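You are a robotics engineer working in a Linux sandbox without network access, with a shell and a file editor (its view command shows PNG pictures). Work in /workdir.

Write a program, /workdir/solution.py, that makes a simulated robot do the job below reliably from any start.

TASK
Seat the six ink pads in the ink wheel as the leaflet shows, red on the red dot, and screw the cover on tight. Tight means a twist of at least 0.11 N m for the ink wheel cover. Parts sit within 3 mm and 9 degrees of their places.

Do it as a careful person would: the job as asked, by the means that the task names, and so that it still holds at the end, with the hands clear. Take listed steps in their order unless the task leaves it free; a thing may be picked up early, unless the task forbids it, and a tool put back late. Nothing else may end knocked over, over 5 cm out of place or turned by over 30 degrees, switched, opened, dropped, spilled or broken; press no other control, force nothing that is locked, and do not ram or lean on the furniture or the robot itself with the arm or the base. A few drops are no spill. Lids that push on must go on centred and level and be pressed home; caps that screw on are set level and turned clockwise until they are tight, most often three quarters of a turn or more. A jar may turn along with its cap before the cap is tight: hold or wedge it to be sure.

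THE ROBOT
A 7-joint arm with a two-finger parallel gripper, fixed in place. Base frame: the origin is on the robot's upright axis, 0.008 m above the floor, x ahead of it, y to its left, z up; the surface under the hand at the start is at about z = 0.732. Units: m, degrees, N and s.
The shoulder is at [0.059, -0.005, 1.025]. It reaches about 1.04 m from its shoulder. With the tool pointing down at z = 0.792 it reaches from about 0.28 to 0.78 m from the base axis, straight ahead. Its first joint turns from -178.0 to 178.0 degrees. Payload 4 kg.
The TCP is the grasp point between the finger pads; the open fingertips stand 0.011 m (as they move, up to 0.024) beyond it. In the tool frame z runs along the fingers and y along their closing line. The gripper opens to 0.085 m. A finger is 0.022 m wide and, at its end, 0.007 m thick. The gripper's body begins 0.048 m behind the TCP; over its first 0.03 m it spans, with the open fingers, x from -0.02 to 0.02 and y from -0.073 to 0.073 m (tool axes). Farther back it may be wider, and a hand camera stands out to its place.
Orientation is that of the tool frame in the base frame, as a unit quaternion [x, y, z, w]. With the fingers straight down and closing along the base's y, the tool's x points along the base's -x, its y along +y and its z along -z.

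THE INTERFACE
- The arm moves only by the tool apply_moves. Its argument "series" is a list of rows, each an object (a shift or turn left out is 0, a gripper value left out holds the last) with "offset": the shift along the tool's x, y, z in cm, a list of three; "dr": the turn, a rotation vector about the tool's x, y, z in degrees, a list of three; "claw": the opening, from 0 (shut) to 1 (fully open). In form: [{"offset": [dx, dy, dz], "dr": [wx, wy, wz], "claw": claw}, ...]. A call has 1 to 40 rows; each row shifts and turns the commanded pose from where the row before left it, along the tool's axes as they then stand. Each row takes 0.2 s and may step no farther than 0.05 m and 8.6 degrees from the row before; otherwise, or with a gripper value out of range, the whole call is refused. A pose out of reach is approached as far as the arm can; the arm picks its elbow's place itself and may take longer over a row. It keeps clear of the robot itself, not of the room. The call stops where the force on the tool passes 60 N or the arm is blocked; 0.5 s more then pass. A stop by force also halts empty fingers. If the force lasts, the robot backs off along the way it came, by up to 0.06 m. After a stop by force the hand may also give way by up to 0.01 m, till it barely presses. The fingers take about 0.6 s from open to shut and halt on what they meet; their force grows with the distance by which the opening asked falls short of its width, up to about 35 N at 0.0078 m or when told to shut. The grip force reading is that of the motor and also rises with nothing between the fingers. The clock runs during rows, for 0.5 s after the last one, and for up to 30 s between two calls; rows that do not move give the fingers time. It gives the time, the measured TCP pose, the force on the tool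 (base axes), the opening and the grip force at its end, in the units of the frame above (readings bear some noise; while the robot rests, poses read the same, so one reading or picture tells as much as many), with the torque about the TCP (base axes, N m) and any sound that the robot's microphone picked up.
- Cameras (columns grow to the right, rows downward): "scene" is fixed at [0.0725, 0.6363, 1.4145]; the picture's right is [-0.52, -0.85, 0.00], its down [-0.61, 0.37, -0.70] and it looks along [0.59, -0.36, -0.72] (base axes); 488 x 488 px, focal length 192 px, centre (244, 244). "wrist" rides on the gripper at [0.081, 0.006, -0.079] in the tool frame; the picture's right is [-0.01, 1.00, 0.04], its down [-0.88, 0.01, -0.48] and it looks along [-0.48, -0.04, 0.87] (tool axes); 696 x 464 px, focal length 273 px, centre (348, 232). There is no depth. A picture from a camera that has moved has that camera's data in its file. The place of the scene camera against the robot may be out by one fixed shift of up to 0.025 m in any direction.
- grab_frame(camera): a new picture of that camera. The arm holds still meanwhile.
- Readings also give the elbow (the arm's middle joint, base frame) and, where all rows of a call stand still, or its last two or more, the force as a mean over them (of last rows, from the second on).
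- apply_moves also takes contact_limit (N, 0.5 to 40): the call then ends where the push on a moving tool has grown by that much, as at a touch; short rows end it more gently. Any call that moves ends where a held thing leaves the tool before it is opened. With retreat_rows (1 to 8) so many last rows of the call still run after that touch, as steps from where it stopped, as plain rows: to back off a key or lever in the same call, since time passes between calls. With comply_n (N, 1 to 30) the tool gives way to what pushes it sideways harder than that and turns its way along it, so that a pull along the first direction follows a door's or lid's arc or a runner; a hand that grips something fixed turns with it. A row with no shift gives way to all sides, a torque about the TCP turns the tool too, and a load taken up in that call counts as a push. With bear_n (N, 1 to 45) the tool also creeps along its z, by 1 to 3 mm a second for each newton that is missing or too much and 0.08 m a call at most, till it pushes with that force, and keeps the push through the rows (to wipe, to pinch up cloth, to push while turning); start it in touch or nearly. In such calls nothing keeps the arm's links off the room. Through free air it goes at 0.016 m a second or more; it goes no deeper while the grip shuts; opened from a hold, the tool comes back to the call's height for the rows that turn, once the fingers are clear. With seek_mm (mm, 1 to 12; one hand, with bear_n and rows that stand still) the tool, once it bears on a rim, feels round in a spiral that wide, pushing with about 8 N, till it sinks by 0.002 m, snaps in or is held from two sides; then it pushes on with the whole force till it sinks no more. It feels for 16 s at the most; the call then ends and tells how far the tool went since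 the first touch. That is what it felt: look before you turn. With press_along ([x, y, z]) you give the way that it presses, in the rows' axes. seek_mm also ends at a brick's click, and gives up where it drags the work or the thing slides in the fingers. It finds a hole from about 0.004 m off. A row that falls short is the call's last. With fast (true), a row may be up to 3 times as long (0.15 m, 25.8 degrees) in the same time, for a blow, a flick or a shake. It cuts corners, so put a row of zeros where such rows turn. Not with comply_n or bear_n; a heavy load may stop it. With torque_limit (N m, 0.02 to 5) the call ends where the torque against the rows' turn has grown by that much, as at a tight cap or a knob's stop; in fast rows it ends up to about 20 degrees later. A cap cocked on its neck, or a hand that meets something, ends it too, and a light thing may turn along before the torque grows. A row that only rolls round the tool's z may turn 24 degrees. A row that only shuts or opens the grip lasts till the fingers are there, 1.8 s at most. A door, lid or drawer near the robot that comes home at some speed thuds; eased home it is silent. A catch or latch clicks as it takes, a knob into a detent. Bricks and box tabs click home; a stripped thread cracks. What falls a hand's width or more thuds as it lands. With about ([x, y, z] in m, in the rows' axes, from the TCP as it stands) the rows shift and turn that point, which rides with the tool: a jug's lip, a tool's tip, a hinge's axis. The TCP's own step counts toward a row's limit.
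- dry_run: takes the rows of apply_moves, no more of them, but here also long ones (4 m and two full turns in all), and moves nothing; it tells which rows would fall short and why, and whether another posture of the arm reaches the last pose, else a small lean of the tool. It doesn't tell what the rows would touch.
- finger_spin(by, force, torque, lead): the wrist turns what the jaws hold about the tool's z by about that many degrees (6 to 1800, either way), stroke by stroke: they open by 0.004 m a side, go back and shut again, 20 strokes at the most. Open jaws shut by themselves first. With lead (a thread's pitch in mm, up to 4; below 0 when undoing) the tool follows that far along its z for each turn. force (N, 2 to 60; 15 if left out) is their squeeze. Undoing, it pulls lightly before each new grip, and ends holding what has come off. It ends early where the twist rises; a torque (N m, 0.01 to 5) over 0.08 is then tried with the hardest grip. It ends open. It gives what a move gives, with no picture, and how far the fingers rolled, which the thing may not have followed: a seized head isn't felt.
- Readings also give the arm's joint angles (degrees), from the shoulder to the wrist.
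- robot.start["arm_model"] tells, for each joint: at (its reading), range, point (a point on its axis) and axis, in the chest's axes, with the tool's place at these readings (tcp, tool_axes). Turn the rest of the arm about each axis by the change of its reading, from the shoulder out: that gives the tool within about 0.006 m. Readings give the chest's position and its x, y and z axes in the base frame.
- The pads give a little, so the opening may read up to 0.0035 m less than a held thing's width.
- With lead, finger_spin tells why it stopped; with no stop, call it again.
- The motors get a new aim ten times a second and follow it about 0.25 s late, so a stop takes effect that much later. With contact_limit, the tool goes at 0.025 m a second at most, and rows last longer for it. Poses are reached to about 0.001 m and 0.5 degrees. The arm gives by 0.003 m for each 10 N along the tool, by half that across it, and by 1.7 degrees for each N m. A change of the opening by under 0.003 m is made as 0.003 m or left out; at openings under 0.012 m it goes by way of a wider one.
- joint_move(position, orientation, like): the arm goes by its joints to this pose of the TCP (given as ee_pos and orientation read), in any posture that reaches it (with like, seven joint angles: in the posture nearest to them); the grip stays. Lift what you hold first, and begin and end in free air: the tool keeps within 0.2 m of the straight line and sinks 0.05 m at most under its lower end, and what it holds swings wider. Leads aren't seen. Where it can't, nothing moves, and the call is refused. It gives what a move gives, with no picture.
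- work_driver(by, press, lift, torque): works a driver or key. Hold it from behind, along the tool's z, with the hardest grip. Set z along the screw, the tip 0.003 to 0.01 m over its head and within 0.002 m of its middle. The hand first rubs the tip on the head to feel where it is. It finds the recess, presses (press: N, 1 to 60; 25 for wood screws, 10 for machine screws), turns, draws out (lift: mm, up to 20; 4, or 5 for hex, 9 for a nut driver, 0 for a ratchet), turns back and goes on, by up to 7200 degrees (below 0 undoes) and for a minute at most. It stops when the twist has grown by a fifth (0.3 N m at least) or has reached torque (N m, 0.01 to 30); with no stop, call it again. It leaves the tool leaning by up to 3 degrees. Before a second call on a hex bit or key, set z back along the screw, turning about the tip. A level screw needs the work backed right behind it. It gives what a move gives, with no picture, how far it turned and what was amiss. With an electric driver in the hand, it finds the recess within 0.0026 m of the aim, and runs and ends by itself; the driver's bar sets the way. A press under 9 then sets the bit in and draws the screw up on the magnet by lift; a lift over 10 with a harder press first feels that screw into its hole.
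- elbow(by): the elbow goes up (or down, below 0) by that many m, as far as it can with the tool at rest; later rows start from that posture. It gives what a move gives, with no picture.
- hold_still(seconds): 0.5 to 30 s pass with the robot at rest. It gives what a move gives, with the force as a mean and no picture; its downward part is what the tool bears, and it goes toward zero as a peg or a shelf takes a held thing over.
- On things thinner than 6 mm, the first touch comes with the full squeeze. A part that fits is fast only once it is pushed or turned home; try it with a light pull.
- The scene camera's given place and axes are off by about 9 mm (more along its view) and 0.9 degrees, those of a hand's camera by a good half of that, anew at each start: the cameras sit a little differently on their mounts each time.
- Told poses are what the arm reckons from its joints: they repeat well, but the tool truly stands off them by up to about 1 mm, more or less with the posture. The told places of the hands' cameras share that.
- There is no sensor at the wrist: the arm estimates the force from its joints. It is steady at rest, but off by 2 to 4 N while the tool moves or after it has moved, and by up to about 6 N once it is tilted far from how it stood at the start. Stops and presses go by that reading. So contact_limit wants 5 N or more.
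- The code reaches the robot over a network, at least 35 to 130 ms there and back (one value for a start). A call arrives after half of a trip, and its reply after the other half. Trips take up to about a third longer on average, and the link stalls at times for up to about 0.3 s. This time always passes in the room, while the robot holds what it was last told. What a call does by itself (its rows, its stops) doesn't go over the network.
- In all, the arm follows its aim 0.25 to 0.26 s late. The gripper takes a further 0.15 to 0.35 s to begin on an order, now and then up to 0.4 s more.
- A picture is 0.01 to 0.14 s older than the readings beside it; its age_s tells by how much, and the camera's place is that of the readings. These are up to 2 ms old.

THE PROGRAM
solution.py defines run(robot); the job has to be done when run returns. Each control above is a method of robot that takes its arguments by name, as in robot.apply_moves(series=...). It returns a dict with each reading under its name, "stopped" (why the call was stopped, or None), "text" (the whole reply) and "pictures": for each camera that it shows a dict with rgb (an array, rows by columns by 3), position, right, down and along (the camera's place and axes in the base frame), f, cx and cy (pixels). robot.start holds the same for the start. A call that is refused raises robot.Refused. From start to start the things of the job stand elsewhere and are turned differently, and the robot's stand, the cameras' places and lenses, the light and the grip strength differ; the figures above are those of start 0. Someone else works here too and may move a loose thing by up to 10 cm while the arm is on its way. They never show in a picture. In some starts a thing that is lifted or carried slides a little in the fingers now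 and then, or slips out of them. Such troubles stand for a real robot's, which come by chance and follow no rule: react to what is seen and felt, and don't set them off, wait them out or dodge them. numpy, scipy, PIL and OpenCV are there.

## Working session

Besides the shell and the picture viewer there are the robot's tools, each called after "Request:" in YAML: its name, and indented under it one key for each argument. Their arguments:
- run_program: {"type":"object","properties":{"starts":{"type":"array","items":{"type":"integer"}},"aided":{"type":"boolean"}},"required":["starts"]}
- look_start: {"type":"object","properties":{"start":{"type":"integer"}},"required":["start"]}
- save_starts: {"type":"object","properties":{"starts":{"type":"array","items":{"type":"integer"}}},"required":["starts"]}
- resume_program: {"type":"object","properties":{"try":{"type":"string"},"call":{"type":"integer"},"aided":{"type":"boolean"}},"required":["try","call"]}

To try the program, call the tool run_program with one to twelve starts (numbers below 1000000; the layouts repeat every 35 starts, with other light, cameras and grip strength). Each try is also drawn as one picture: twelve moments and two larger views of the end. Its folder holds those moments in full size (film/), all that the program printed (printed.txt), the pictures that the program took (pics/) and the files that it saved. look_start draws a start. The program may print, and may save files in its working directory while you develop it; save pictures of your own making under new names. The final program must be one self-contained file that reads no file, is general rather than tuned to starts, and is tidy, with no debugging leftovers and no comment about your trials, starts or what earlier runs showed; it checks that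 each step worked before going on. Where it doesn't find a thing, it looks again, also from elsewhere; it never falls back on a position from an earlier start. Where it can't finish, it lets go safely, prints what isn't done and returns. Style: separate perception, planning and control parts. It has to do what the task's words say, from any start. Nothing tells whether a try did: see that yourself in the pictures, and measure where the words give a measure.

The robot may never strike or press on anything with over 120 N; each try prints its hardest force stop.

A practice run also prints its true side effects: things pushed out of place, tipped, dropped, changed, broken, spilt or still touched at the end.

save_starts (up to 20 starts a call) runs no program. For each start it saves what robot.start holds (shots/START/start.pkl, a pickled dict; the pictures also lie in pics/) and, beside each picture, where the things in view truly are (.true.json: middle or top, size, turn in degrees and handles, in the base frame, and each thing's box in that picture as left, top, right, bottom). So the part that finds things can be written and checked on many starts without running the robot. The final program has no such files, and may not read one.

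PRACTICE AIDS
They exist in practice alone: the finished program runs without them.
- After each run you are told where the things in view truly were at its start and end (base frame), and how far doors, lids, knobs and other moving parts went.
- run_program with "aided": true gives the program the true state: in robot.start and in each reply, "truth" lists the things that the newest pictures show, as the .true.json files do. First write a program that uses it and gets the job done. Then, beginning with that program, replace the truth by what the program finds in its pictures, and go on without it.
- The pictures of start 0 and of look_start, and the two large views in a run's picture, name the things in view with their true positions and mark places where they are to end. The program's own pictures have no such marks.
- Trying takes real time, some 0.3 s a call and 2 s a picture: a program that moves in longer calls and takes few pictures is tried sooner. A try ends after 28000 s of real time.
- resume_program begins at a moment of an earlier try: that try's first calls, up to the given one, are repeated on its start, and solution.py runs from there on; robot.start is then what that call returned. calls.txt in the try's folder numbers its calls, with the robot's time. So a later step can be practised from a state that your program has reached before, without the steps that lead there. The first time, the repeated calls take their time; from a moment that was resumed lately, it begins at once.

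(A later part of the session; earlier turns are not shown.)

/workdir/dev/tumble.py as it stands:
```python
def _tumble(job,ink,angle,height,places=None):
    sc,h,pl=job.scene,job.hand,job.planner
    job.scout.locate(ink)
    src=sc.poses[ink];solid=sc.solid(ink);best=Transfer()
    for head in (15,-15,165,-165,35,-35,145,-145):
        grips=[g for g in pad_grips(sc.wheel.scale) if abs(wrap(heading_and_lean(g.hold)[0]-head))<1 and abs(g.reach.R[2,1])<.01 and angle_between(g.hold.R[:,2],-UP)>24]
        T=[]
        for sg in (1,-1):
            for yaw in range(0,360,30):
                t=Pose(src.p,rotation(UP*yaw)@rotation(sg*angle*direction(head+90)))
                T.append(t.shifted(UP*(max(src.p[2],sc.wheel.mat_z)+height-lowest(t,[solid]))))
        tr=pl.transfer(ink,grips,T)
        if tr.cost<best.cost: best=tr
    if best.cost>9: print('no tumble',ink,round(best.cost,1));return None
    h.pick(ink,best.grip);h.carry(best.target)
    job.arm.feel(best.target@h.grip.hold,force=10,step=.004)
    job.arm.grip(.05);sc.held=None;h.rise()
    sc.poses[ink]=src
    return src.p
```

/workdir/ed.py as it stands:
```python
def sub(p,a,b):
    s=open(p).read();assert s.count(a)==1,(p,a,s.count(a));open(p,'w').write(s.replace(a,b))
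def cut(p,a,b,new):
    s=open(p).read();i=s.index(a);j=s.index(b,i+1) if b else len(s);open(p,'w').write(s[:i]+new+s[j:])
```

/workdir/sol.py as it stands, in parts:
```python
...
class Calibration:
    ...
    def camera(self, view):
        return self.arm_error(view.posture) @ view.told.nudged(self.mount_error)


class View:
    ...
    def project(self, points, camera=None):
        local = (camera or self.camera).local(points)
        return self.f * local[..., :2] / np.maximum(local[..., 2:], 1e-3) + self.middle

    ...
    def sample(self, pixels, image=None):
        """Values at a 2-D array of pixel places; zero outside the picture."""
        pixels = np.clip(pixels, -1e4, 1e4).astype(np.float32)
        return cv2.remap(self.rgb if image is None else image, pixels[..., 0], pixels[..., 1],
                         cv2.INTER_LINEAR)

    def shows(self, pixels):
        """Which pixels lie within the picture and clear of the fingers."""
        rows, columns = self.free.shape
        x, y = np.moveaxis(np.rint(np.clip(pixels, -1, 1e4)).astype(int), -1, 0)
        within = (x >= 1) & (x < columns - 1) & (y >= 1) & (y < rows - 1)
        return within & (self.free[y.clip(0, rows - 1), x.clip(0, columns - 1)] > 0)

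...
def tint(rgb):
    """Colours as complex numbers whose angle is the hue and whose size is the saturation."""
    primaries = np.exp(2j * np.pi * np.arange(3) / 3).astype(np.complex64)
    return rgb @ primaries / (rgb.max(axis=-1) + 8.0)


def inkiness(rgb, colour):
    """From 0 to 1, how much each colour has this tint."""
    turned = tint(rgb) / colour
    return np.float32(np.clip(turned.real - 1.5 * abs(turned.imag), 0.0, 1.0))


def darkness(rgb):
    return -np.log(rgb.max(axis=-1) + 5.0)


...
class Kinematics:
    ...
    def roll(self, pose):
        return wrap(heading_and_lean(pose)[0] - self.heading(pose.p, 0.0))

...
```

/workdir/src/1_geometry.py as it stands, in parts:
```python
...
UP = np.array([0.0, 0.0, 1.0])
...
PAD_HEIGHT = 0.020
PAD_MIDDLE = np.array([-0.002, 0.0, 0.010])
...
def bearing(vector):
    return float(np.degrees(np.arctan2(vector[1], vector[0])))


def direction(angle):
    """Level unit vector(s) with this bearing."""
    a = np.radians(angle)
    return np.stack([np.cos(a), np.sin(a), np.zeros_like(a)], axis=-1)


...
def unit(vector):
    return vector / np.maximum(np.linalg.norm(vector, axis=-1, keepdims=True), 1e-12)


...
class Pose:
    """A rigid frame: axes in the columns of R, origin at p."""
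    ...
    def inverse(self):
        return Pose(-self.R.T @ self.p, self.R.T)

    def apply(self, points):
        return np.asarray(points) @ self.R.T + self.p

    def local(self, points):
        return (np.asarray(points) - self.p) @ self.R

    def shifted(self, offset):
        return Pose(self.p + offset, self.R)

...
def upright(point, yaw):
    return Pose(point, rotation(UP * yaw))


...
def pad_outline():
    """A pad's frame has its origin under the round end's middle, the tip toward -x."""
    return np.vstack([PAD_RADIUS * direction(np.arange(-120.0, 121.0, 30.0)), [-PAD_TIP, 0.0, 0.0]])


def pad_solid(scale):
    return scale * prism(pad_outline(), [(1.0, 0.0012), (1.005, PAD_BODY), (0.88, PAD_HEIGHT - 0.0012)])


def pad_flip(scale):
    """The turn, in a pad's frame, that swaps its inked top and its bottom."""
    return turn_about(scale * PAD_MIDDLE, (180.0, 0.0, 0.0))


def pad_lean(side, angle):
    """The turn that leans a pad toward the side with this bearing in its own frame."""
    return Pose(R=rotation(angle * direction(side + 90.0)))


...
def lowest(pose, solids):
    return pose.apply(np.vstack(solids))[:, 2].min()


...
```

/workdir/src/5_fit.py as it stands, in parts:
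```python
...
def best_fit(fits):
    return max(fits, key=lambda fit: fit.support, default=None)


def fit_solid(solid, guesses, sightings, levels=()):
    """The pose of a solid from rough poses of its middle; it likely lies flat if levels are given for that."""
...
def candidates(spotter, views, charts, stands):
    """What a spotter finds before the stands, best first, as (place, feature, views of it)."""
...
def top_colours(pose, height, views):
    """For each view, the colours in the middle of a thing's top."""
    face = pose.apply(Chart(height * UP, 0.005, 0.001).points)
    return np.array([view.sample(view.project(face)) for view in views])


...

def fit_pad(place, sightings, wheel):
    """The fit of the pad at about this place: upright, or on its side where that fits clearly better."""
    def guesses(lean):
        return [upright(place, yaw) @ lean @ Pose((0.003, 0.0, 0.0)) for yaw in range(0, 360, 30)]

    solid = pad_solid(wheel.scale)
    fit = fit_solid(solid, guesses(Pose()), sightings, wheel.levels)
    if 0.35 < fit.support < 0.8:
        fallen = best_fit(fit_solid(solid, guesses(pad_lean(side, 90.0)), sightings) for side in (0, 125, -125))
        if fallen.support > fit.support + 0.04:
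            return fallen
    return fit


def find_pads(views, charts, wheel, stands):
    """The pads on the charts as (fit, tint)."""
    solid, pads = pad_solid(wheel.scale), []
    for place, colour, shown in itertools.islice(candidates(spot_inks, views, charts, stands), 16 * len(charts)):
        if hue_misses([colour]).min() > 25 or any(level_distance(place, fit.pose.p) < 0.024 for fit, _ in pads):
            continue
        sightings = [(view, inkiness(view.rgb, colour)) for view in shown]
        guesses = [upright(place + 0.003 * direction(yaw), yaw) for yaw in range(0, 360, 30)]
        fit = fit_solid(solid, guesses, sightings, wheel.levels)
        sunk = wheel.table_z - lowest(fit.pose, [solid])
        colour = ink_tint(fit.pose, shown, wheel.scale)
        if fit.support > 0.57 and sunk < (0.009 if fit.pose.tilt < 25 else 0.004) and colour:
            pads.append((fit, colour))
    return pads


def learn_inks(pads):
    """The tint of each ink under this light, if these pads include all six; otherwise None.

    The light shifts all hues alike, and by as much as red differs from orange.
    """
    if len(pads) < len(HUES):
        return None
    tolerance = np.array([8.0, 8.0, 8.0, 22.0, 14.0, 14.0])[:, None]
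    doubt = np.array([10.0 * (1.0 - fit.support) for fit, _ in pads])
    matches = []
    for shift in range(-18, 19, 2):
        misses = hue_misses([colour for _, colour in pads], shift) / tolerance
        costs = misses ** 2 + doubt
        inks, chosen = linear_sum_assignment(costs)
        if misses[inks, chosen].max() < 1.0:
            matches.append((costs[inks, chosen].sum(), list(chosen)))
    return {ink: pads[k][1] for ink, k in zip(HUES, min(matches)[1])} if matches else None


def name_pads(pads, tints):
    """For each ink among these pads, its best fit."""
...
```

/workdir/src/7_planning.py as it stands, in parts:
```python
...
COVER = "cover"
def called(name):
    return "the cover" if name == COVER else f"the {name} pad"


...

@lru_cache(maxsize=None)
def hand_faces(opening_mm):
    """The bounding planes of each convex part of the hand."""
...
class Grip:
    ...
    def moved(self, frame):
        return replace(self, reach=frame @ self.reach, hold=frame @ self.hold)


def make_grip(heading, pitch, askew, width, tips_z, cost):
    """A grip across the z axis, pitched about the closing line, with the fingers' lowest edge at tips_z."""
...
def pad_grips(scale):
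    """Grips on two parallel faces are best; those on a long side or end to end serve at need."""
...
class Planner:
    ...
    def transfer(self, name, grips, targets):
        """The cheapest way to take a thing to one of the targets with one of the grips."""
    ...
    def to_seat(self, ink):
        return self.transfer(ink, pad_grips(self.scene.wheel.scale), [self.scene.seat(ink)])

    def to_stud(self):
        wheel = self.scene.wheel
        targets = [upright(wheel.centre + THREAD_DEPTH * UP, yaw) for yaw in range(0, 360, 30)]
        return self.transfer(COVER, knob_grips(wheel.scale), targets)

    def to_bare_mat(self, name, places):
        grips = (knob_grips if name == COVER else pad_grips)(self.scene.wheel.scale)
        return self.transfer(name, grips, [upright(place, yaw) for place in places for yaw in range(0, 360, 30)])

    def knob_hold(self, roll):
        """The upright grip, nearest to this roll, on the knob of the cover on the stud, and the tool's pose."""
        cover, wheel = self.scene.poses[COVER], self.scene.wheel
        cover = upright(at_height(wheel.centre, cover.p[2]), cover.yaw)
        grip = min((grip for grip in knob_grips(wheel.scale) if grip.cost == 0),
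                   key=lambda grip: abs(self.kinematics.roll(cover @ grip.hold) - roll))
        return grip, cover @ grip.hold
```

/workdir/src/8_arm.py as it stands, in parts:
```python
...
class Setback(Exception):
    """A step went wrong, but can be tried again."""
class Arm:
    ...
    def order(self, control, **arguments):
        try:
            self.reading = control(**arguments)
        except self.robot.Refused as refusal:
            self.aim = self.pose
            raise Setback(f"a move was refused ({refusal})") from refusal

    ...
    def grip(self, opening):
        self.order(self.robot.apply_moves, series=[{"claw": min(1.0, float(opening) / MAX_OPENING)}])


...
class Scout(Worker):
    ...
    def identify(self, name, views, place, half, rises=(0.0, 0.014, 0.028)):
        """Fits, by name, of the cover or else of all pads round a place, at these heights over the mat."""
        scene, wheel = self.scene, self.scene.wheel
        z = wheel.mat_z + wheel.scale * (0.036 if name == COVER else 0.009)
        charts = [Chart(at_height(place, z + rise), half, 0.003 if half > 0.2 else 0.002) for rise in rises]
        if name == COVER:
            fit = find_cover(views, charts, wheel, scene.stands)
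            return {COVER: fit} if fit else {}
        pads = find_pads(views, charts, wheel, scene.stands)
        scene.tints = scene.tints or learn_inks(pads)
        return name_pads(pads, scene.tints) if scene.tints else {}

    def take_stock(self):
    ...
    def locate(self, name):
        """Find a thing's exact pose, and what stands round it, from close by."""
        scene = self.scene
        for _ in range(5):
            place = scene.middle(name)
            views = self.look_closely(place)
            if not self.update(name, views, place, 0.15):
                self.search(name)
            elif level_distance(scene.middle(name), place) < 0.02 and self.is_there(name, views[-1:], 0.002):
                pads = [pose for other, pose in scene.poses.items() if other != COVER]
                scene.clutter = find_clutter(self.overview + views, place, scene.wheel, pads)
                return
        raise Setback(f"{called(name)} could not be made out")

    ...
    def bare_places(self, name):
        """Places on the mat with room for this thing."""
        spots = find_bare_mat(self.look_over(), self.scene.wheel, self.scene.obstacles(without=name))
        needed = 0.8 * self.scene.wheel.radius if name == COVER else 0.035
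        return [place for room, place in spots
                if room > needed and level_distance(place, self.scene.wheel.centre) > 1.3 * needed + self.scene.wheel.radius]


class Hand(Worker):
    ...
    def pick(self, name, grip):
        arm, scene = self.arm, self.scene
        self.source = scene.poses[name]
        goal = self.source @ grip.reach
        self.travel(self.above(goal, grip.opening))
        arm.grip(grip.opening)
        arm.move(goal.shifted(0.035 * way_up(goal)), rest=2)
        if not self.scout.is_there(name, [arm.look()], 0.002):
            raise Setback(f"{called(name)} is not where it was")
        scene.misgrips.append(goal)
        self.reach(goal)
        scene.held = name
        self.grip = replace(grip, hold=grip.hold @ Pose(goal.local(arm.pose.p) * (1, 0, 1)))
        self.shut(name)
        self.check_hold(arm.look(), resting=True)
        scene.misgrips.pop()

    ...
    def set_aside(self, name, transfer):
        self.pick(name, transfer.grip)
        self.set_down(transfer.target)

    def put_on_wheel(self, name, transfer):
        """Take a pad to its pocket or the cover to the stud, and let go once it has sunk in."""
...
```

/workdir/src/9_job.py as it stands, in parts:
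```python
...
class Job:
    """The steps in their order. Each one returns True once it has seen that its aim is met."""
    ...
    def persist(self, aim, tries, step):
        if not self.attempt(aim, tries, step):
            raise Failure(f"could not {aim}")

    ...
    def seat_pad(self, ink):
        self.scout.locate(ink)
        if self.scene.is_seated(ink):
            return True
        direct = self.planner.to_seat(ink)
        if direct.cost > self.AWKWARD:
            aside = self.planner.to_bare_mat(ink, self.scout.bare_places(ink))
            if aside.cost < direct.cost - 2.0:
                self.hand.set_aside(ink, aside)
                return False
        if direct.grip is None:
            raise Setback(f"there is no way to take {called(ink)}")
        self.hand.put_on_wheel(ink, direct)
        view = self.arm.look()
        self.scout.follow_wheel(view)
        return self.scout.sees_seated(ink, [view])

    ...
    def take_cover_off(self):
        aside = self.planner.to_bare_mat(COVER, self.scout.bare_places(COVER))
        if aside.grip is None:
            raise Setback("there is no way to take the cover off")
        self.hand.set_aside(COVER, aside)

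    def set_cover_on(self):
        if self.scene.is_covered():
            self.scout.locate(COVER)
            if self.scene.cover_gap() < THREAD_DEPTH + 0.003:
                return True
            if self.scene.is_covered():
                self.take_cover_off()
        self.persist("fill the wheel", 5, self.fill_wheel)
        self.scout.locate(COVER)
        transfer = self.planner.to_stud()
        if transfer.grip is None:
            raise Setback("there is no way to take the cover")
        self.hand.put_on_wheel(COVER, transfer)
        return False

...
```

```bash
cd /workdir && cat > t.py <<'EOF'
from ed import *
p='src/5_fit.py'
cut(p,'def fit_pad(','def find_pads(','')
sub(p,'''"""The pads on the charts as (fit, tint)."""''','''"""The pads that lie flat on the charts, as (fit, tint)."""''')
sub(p,'''        guesses = [upright(place + 0.003 * direction(yaw), yaw) for yaw in range(0, 360, 30)]
        fit = fit_solid(solid, guesses, sightings, wheel.levels)
''','''        fit = fit_solid(solid, pad_guesses(place), sightings, wheel.levels)
''')
sub(p,'''def find_pads(views''','''def pad_guesses(place, lean=Pose()):
    return [upright(place, yaw) @ lean @ Pose((0.003, 0.0, 0.0)) for yaw in range(0, 360, 30)]


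def find_pads(views''')
sub(p,'''def learn_inks(''','''def find_fallen_pad(views, charts, wheel, stands, colour):
    """The fit of a pad of this tint that lies on its side, or None."""
    def alike(other, hue, saturation):
        return abs(np.angle(other / colour, deg=True)) < hue and abs(other / colour) > saturation

    solid, fits = pad_solid(wheel.scale), []
    spots = [found for found in candidates(spot_inks, views, charts, stands) if alike(found[1], 14, 0.55)]
    for (place, seen, shown), side in itertools.product(spots[:6], (0, 125, -125)):
        sightings = [(view, inkiness(view.rgb, seen)) for view in shown]
        fit = fit_solid(solid, pad_guesses(place, pad_lean(side, 90.0)), sightings)
        core = top_colours(Pose(fit.pose.apply(wheel.scale * PAD_MIDDLE)), 0.008, shown)
        rests = -0.005 < lowest(fit.pose, [solid]) - wheel.table_z < 0.045
        if fit.support > 0.6 and rests and alike(tint(core).mean(), 11, 0.8):
            fits.append(fit)
    return best_fit(fits)


def ledge_shade(pose, views, scale):
    """How dark a line the views show where a pad's ink steps up from its holder; middling if they don't show it."""
    corners, shades = scale * pad_outline(), []
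    for view, (corner, side) in itertools.product(views, zip(corners, np.roll(corners, -1, axis=0) - corners)):
        sight, middle = unit(pose.local(view.camera.p)), corner + side / 2
        line = np.linspace(middle + 0.007 * UP, 0.4 * middle + scale * PAD_HEIGHT * UP, 40)
        pixels = view.project(pose.apply([line + shift * unit(side) for shift in np.linspace(-0.002, 0.002, 5)]))
        if min(sight[2], sight @ unit(np.cross(side, UP))) > 0.25 and view.shows(pixels).all():
            dark = darkness(view.sample(pixels).mean(axis=0))
            beside = np.maximum(np.minimum.accumulate(dark), np.minimum.accumulate(dark[::-1])[::-1])
            shades.append((dark - beside).max())
    return np.median(shades or [0.09])


def ink_end_up(pose, views, scale):
    """A pad's outline is much the same upside down: of those two poses, the one that close views bear out."""
    return max((pose, pose @ pad_flip(scale)), key=lambda way: ledge_shade(way, views, scale))


def learn_inks(''')
p='src/8_arm.py'
sub(p,'''        return name_pads(pads, scene.tints) if scene.tints else {}
''','''        fits = name_pads(pads, scene.tints) if scene.tints else {}
        support = fits[name].support if name in fits else 0.0
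        if scene.tints and support < 0.8:
            fallen = find_fallen_pad(views, charts, wheel, scene.stands, scene.tints[name])
            if fallen and fallen.support > support + 0.04:
                fits[name] = fallen
        return fits
''')
sub(p,'''                pads = [pose for other''','''                if name != COVER:
                    scene.poses[name] = ink_end_up(scene.poses[name], views, scene.wheel.scale)
                pads = [pose for other''')
p='src/7_planning.py'
sub(p,'''@lru_cache(maxsize=None)
def knob_grips''','''def end_grips(scale, side):
    """Shallow grips across the top and the bottom of a pad that lies on the side with this bearing."""
    lying = Pose(scale * PAD_MIDDLE) @ pad_lean(side, 90.0).inverse()
    return [make_grip(side + heading, pitch, askew, scale * PAD_HEIGHT, 0.003, 0.0).moved(lying)
            for heading in (90, -90) for pitch in range(-40, 41, 10) for askew in (0, -10, 10)]


@lru_cache(maxsize=None)
def knob_grips''')
sub(p,'''    def knob_hold(self''','''    def to_topple(self, ink, places):
        """Lean a tumbled pad so far, on one of the places, that it falls from its top to its side or from there upright."""
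        pose, scale = self.scene.poses[ink], self.scene.wheel.scale
        if pose.tilt > 135:
            grips = [grip.moved(pad_flip(scale)) for grip in pad_grips(scale)]
            lean = pad_lean(0.0, 72.0) @ pad_flip(scale)
        else:
            side = bearing(-pose.R[2])
            grips, lean = end_grips(scale, side), pad_lean(side, 45.0)
        lean = lean.shifted(-lowest(lean, [pad_solid(scale)]) * UP)
        return self.transfer(ink, grips, [upright(place, yaw) @ lean for place in places for yaw in range(0, 360, 30)])

    def knob_hold(self''')
p='src/9_job.py'
sub(p,'''        direct = self.planner.to_seat(ink)
''','''        if self.scene.poses[ink].tilt > 50:
            self.hand.set_aside(ink, self.planner.to_topple(ink, self.scout.bare_places(ink)[:4]))
            return False
        direct = self.planner.to_seat(ink)
''')
sub(p,'''        if direct.grip is None:
            raise Setback(f"there is no way to take {called(ink)}")
''','')
sub(p,'''        aside = self.planner.to_bare_mat(COVER, self.scout.bare_places(COVER))
        if aside.grip is None:
            raise Setback("there is no way to take the cover off")
        self.hand.set_aside(COVER, aside)
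''','''        self.hand.set_aside(COVER, self.planner.to_bare_mat(COVER, self.scout.bare_places(COVER)))
''')
sub(p,'''        transfer = self.planner.to_stud()
        if transfer.grip is None:
            raise Setback("there is no way to take the cover")
        self.hand.put_on_wheel(COVER, transfer)
''','''        self.hand.put_on_wheel(COVER, self.planner.to_stud())
''')
p='src/8_arm.py'
sub(p,'''        arm, scene = self.arm, self.scene
        self.source = scene.poses[name]
''','''        arm, scene = self.arm, self.scene
        if grip is None:
            raise Setback(f"there is no way to take {called(name)}")
        self.source = scene.poses[name]
''')
EOF
python3 t.py; cat > dev/faults2.py <<'EOF'
def _faults():
    done={}
    sp=Job.seat_pad
    def seat_pad(s,ink):
        if ink not in done and sum(done.values())<3:
            done[ink]=0
            done[ink]=_tumble(s,ink,*[(90,.004),(100,.015),(90,.004)][s.scene.order.index(ink)%3]) is not None
        return sp(s,ink)
    Job.seat_pad=seat_pad
    def close(s): s.persist("fill the wheel", 5, s.fill_wheel);return True
    Job.close_wheel=close
_faults()
EOF
sed -i "s/print('no tumble',ink,round(best.cost,1));//" dev/tumble.py; ./build.sh dev/rec.py dev/tumble.py dev/faults2.py dev/trace.py && python3 -c "import solution"
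```

```text
(no output)
```

Request:
run_program:
  starts: [42,43,44,45]
  aided: true

```text
start 42: the program ran to its end; ended at 1488 s after 816 calls; force stops 0; side effects: none; picture: runs/021_start42/film.png
truly, at the start (base frame, m): ink wheel base middle [0.689, -0.037, 0.774], turned -83.0 degrees; petal ink pad middle [0.743, -0.193, 0.762], turned -34.0 degrees; petal ink pad middle [0.683, -0.231, 0.762], turned 144.0 degrees; petal ink pad middle [0.563, -0.221, 0.762], turned 126.0 degrees; petal ink pad middle [0.501, -0.044, 0.755], turned -51.0 degrees; petal ink pad middle [0.699, -0.273, 0.762], turned -120.0 degrees; petal ink pad middle [0.649, -0.177, 0.762], turned -19.0 degrees; ink wheel cover middle [0.676, 0.185, 0.775], turned -122.0 degrees; letter o block middle [0.594, -0.35, 0.767], turned -82.0 degrees; letter t block middle [0.598, -0.404, 0.767], turned -77.0 degrees; letter k block middle [0.653, -0.345, 0.767], turned -93.0 degrees; heart block middle [0.657, -0.4, 0.767], turned -89.0 degrees; letter e block middle [0.713, -0.341, 0.767], turned -84.0 degrees; letter y block middle [0.717, -0.395, 0.767], turned -80.0 degrees; type holder middle [0.661, -0.585, 0.769], turned -86.0 degrees; thumb nut middle [0.778, -0.376, 0.757], turned 94.0 degrees
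truly, at the end (base frame, m): ink wheel base middle [0.689, -0.037, 0.774], turned -83.0 degrees; petal ink pad middle [0.74, -0.03, 0.774], turned -83.0 degrees; petal ink pad middle [0.72, -0.078, 0.774], turned -143.0 degrees; petal ink pad middle [0.669, -0.084, 0.774], turned 156.0 degrees; petal ink pad middle [0.638, -0.043, 0.774], turned 98.0 degrees; petal ink pad middle [0.659, 0.003, 0.774], turned 37.0 degrees; petal ink pad middle [0.709, 0.01, 0.774], turned -23.0 degrees; ink wheel cover middle [0.676, 0.185, 0.775], turned -122.0 degrees; project board middle [0.664, -0.013, 0.748], turned -87.0 degrees; letter k block middle [0.653, -0.345, 0.767], turned -93.0 degrees; letter e block middle [0.713, -0.341, 0.767], turned -84.0 degrees; letter o block middle [0.594, -0.35, 0.767], turned -82.0 degrees; ink wheel leaflet middle [0.957, -0.04, 0.879], turned -91.0 degrees; heart block middle [0.657, -0.4, 0.767], turned -89.0 degrees; letter y block middle [0.717, -0.395, 0.767], turned -80.0 degrees; letter t block middle [0.598, -0.404, 0.767], turned -77.0 degrees
Trying again to seat the red pad: the red pad is not where it was.
Trying again to seat the purple pad: the purple pad is not where it was.
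Trying again to seat the purple pad: the purple pad is not where it was.
Trying again to seat the purple pad: the purple pad is not where it was.
Trying again to seat the purple pad: the purple pad is not where it was.
Trying again to seat the purple pad: the purple pad is not where it was.
Trying again to seat the purple pad: the purple pad is not where it was.
Trying again to seat the purple pad: the purple pad is not where it was.
Trying again to seat the purple pad: the purple pad is not where it was.
Trying again to seat the purple pad: the purple pad is not where it was.
Trying again to seat the purple pad: the purple pad is not where it was.
Trying again to seat the purple pad: the purple pad is not where it was.
Trying again to seat the purple pad: the purple pad is not where it was.
Trying again to seat the purple pad: the purple pad is not where it was.
Stopped: could not fill the wheel. Not done: seating the red pad, screwing the cover on tight.

start 43: the program ran to its end; ended at 1331 s after 726 calls; force stops 0; side effects: none; picture: runs/021_start43/film.png
truly, at the start (base frame, m): ink wheel base middle [0.678, 0.222, 0.771], turned -93.0 degrees; petal ink pad middle [0.802, 0.092, 0.752], turned 164.0 degrees; petal ink pad middle [0.721, -0.115, 0.759], turned 118.0 degrees; petal ink pad middle [0.499, 0.036, 0.754], turned -143.0 degrees; petal ink pad middle [0.654, 0.025, 0.759], turned 126.0 degrees; petal ink pad middle [0.751, -0.037, 0.759], turned -148.0 degrees; petal ink pad middle [0.589, -0.033, 0.759], turned 139.0 degrees; ink wheel cover middle [0.746, 0.397, 0.772], turned -94.0 degrees; letter o block middle [0.536, -0.127, 0.764], turned -89.0 degrees; letter k block middle [0.594, -0.131, 0.764], turned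 -100.0 degrees; letter t block middle [0.532, -0.181, 0.764], turned -84.0 degrees; heart block middle [0.591, -0.184, 0.764], turned -96.0 degrees; letter e block middle [0.652, -0.134, 0.764], turned -91.0 degrees; letter y block middle [0.649, -0.188, 0.764], turned -87.0 degrees; project board middle [0.665, 0.206, 0.745], turned -97.0 degrees; thumb nut middle [0.711, -0.177, 0.754], turned 87.0 degrees
truly, at the end (base frame, m): ink wheel base middle [0.678, 0.222, 0.771], turned -93.0 degrees; petal ink pad middle [0.727, 0.218, 0.771], turned -94.0 degrees; petal ink pad middle [0.707, -0.105, 0.762], turned -180.0 degrees; petal ink pad middle [0.499, 0.036, 0.754], turned -143.0 degrees; petal ink pad middle [0.654, 0.025, 0.759], turned 126.0 degrees; petal ink pad middle [0.751, -0.036, 0.759], turned -148.0 degrees; petal ink pad middle [0.589, -0.033, 0.759], turned 139.0 degrees; ink wheel cover middle [0.746, 0.397, 0.772], turned -94.0 degrees; letter e block middle [0.652, -0.134, 0.764], turned -91.0 degrees; thumb nut middle [0.711, -0.177, 0.754], turned 87.0 degrees; letter y block middle [0.649, -0.188, 0.764], turned -87.0 degrees; letter k block middle [0.594, -0.131, 0.764], turned -100.0 degrees; heart block middle [0.591, -0.184, 0.764], turned -96.0 degrees; letter o block middle [0.536, -0.127, 0.764], turned -89.0 degrees; letter t block middle [0.532, -0.181, 0.764], turned -84.0 degrees; clamp frame middle [0.687, -0.37, 0.765], turned -93.0 degrees
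Trying again to seat the orange pad: the orange pad is not where it was.
Trying again to seat the orange pad: the orange pad is not where it was.
Trying again to seat the orange pad: the orange pad is not where it was.
Trying again to seat the orange pad: the orange pad is not where it was.
Trying again to seat the orange pad: the orange pad is not where it was.
Trying again to seat the orange pad: the orange pad is not where it was.
Trying again to seat the orange pad: the orange pad is not where it was.
Trying again to seat the orange pad: the orange pad is not where it was.
Trying again to seat the orange pad: the orange pad is not where it was.
Trying again to seat the orange pad: the orange pad is not where it was.
Trying again to seat the orange pad: the orange pad is not where it was.
Trying again to seat the orange pad: the orange pad is not where it was.
Trying again to seat the orange pad: the orange pad is not where it was.
Trying again to seat the orange pad: the orange pad is not where it was.
Trying again to seat the orange pad: the orange pad is not where it was.
Trying again to seat the orange pad: the orange pad is not where it was.
Trying again to seat the orange pad: the orange pad is not where it was.
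Trying again to seat the orange pad: the orange pad is not where it was.
Trying again to seat the orange pad: the orange pad is not where it was.
Trying again to seat the orange pad: the orange pad is not where it was.
Stopped: could not fill the wheel. Not done: seating the orange pad, seating the yellow pad, seating the green pad, seating the blue pad, seating the purple pad, screwing the cover on tight.

start 44: the program ran to its end; ended at 1123 s after 631 calls; force stops 0; side effects: none; picture: runs/021_start44/film.png
truly, at the start (base frame, m): ink wheel base middle [0.575, 0.31, 0.768], turned -107.0 degrees; petal ink pad middle [0.688, -0.019, 0.755], turned -82.0 degrees; petal ink pad middle [0.718, 0.158, 0.752], turned -132.0 degrees; petal ink pad middle [0.496, 0.021, 0.752], turned 68.0 degrees; petal ink pad middle [0.561, 0.188, 0.755], turned -50.0 degrees; petal ink pad middle [0.724, 0.277, 0.751], turned 25.0 degrees; petal ink pad middle [0.456, 0.207, 0.755], turned -89.0 degrees; ink wheel cover middle [0.584, 0.568, 0.769], turned 65.0 degrees; letter t block middle [0.491, -0.077, 0.76], turned -81.0 degrees; heart block middle [0.549, -0.077, 0.76], turned -93.0 degrees; letter o block middle [0.491, -0.024, 0.76], turned -86.0 degrees; letter k block middle [0.549, -0.025, 0.76], turned -97.0 degrees; letter y block middle [0.606, -0.077, 0.76], turned -84.0 degrees; letter e block middle [0.606, -0.025, 0.76], turned -88.0 degrees; thumb nut middle [0.666, -0.063, 0.75], turned 90.0 degrees; type holder middle [0.539, -0.253, 0.761], turned -90.0 degrees
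truly, at the end (base frame, m): ink wheel base middle [0.575, 0.31, 0.768], turned -107.0 degrees; petal ink pad middle [0.697, -0.005, 0.764], turned 29.0 degrees; petal ink pad middle [0.718, 0.158, 0.752], turned -132.0 degrees; petal ink pad middle [0.497, 0.02, 0.752], turned 62.0 degrees; petal ink pad middle [0.561, 0.188, 0.755], turned -50.0 degrees; petal ink pad middle [0.724, 0.277, 0.751], turned 25.0 degrees; petal ink pad middle [0.456, 0.207, 0.755], turned -89.0 degrees; ink wheel cover middle [0.584, 0.568, 0.769], turned 65.0 degrees; thumb nut middle [0.666, -0.063, 0.75], turned 90.0 degrees; letter e block middle [0.606, -0.025, 0.76], turned -88.0 degrees; letter y block middle [0.606, -0.077, 0.76], turned -84.0 degrees; letter k block middle [0.549, -0.025, 0.76], turned -97.0 degrees; heart block middle [0.549, -0.077, 0.76], turned -93.0 degrees; letter o block middle [0.491, -0.024, 0.76], turned -86.0 degrees; letter t block middle [0.491, -0.077, 0.76], turned -81.0 degrees; clamp frame middle [0.653, -0.253, 0.76], turned -90.0 degrees
Trying again to seat the red pad: the red pad is not where it was.
Trying again to seat the red pad: the red pad is not where it was.
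Trying again to seat the red pad: the red pad is not where it was.
Trying again to seat the red pad: the red pad is not where it was.
Trying again to seat the red pad: the red pad is not where it was.
Trying again to seat the red pad: the red pad is not where it was.
Trying again to seat the red pad: the red pad is not where it was.
Trying again to seat the red pad: the red pad is not where it was.
Trying again to seat the red pad: the red pad is not where it was.
Trying again to seat the red pad: the red pad is not where it was.
Trying again to seat the red pad: the red pad is not where it was.
Trying again to seat the red pad: the red pad is not where it was.
Trying again to seat the red pad: the red pad is not where it was.
Trying again to seat the red pad: the red pad is not where it was.
Trying again to seat the red pad: the red pad is not where it was.
Trying again to seat the red pad: the red pad is not where it was.
Trying again to seat the red pad: the red pad is not where it was.
Trying again to seat the red pad: the red pad is not where it was.
Trying again to seat the red pad: the red pad is not where it was.
Trying again to seat the red pad: the red pad is not where it was.
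Stopped: could not fill the wheel. Not done: seating the red pad, seating the orange pad, seating the yellow pad, seating the green pad, seating the blue pad, seating the purple pad, screwing the cover on tight.

start 45: the program ran to its end; ended at 1472 s after 862 calls; force stops 0; side effects: none; picture: runs/021_start45/film.png
truly, at the start (base frame, m): ink wheel base middle [0.616, 0.317, 0.766], turned -81.0 degrees; petal ink pad middle [0.717, 0.267, 0.754], turned -173.0 degrees; petal ink pad middle [0.679, 0.091, 0.754], turned -54.0 degrees; petal ink pad middle [0.611, 0.153, 0.754], turned -13.0 degrees; petal ink pad middle [0.667, -0.004, 0.754], turned -138.0 degrees; petal ink pad middle [0.416, 0.174, 0.747], turned 155.0 degrees; petal ink pad middle [0.483, 0.145, 0.754], turned -136.0 degrees; ink wheel cover middle [0.628, 0.554, 0.767], turned 129.0 degrees; heart block middle [0.555, -0.06, 0.76], turned -95.0 degrees; letter k block middle [0.556, -0.006, 0.76], turned -99.0 degrees; letter t block middle [0.495, -0.058, 0.76], turned -83.0 degrees; letter o block middle [0.497, -0.004, 0.76], turned -88.0 degrees; letter y block middle [0.614, -0.062, 0.76], turned -86.0 degrees; letter e block middle [0.616, -0.008, 0.76], turned -90.0 degrees; thumb nut middle [0.677, -0.049, 0.751], turned 88.0 degrees; type holder middle [0.539, -0.243, 0.762], turned -92.0 degrees
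truly, at the end (base frame, m): ink wheel base middle [0.616, 0.317, 0.766], turned -81.0 degrees; petal ink pad middle [0.662, 0.324, 0.766], turned -81.0 degrees; petal ink pad middle [0.646, 0.28, 0.766], turned -141.0 degrees; petal ink pad middle [0.681, 0.171, 0.754], turned -117.0 degrees; petal ink pad middle [0.667, -0.004, 0.754], turned -138.0 degrees; petal ink pad middle [0.416, 0.174, 0.747], turned 155.0 degrees; petal ink pad middle [0.483, 0.145, 0.754], turned -136.0 degrees; ink wheel cover middle [0.628, 0.554, 0.767], turned 129.0 degrees; letter e block middle [0.616, -0.008, 0.76], turned -90.0 degrees; project board middle [0.605, 0.324, 0.741], turned -92.0 degrees; letter k block middle [0.556, -0.006, 0.76], turned -99.0 degrees; ink wheel leaflet middle [0.877, 0.284, 0.867], turned -95.0 degrees; letter y block middle [0.614, -0.062, 0.76], turned -86.0 degrees; letter o block middle [0.497, -0.004, 0.76], turned -88.0 degrees; heart block middle [0.555, -0.06, 0.76], turned -95.0 degrees; letter t block middle [0.495, -0.058, 0.76], turned -83.0 degrees
Trying again to seat the red pad: the red pad is not where it was.
Trying again to seat the yellow pad: the yellow pad is not where it was.
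Trying again to seat the yellow pad: the yellow pad is not where it was.
Trying again to seat the yellow pad: the yellow pad is not where it was.
Trying again to seat the yellow pad: the yellow pad is not where it was.
Trying again to seat the yellow pad: the yellow pad is not where it was.
Trying again to seat the yellow pad: the yellow pad is not where it was.
Trying again to seat the yellow pad: the yellow pad is not where it was.
Trying again to seat the yellow pad: the yellow pad is not where it was.
Trying again to seat the yellow pad: the yellow pad is not where it was.
Trying again to seat the yellow pad: the yellow pad is not where it was.
Trying again to seat the yellow pad: the yellow pad is not where it was.
Trying again to seat the yellow pad: the yellow pad is not where it was.
Trying again to seat the yellow pad: the yellow pad is not where it was.
Trying again to seat the yellow pad: the yellow pad is not where it was.
Trying again to seat the yellow pad: the yellow pad is not where it was.
Trying again to seat the yellow pad: the yellow pad is not where it was.
Trying again to seat the yellow pad: the yellow pad is not where it was.
Trying again to seat the yellow pad: the yellow pad is not where it was.
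Trying again to seat the yellow pad: the yellow pad is not where it was.
Stopped: could not fill the wheel. Not done: seating the yellow pad, seating the green pad, seating the blue pad, seating the purple pad, screwing the cover on tight.
```

```bash
cd /workdir && ls && wc -l src/*.py && ls dev runs | head -120
```

```text
brief.py
build.sh
cal0.py
cal_eval.py
cands.pkl
common.py
data.py
dev
ed.py
exp1.py
exp2.py
exp3.py
exp4.py
exp5.py
exp6.py
heldview.py
ledge.pkl
loc_eval.py
locset.py
ov.txt
overview.py
padset.py
pics
runs
shots
show.py
side.pkl
slides.py
sol.py
solution.py
src
start0
stats.py
survey_eval.py
t.png
t.py
t1.py
t2.py
t3.py
t3.txt
t3a.txt
t3b.txt
t3c.txt
t4.py
truth.py
tumbled.py
tz.py
versions
vs.py
x5.npy
   19 src/0_head.py
  232 src/1_geometry.py
  163 src/2_views.py
  189 src/3_wheel.py
  154 src/4_table.py
  253 src/5_fit.py
   96 src/6_kinematics.py
  280 src/7_planning.py
  522 src/8_arm.py
  111 src/9_job.py
 2019 total
dev:
collect.py
collect2.py
faults.py
faults2.py
rec.py
trace.py
tumble.py

runs:
002_start1
004_start0
005_start0
006_start0
007_start0
008_start0
009_start0
010_start1
010_start11
010_start13
010_start16
010_start17
010_start2
010_start23
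010_start24
010_start4
010_start6
010_start7
010_start9
011_start10
011_start12
011_start14
011_start15
011_start18
011_start19
011_start2
011_start20
011_start21
011_start3
011_start5
011_start8
012_start0
012_start2
012_start8
013_start0
013_start2
013_start8
014_start13
014_start2
014_start20
014_start9
015_start1
015_start10
015_start11
015_start12
015_start14
015_start15
015_start16
015_start3
015_start4
015_start5
015_start6
015_start7
016_start1
016_start10
016_start17
016_start18
016_start19
016_start21
016_start22
016_start23
016_start24
016_start25
016_start26
016_start27
017_start28
017_start29
017_start30
017_start31
018_start28
018_start30
018_start31
018_start32
019_start35
019_start36
019_start37
019_start38
019_start39
019_start40
019_start41
019_start42
019_start52
019_start65
019_start68
019_start69
020_start37
020_start38
020_start42
020_start43
020_start44
020_start45
021_start42
021_start43
021_start44
021_start45
```

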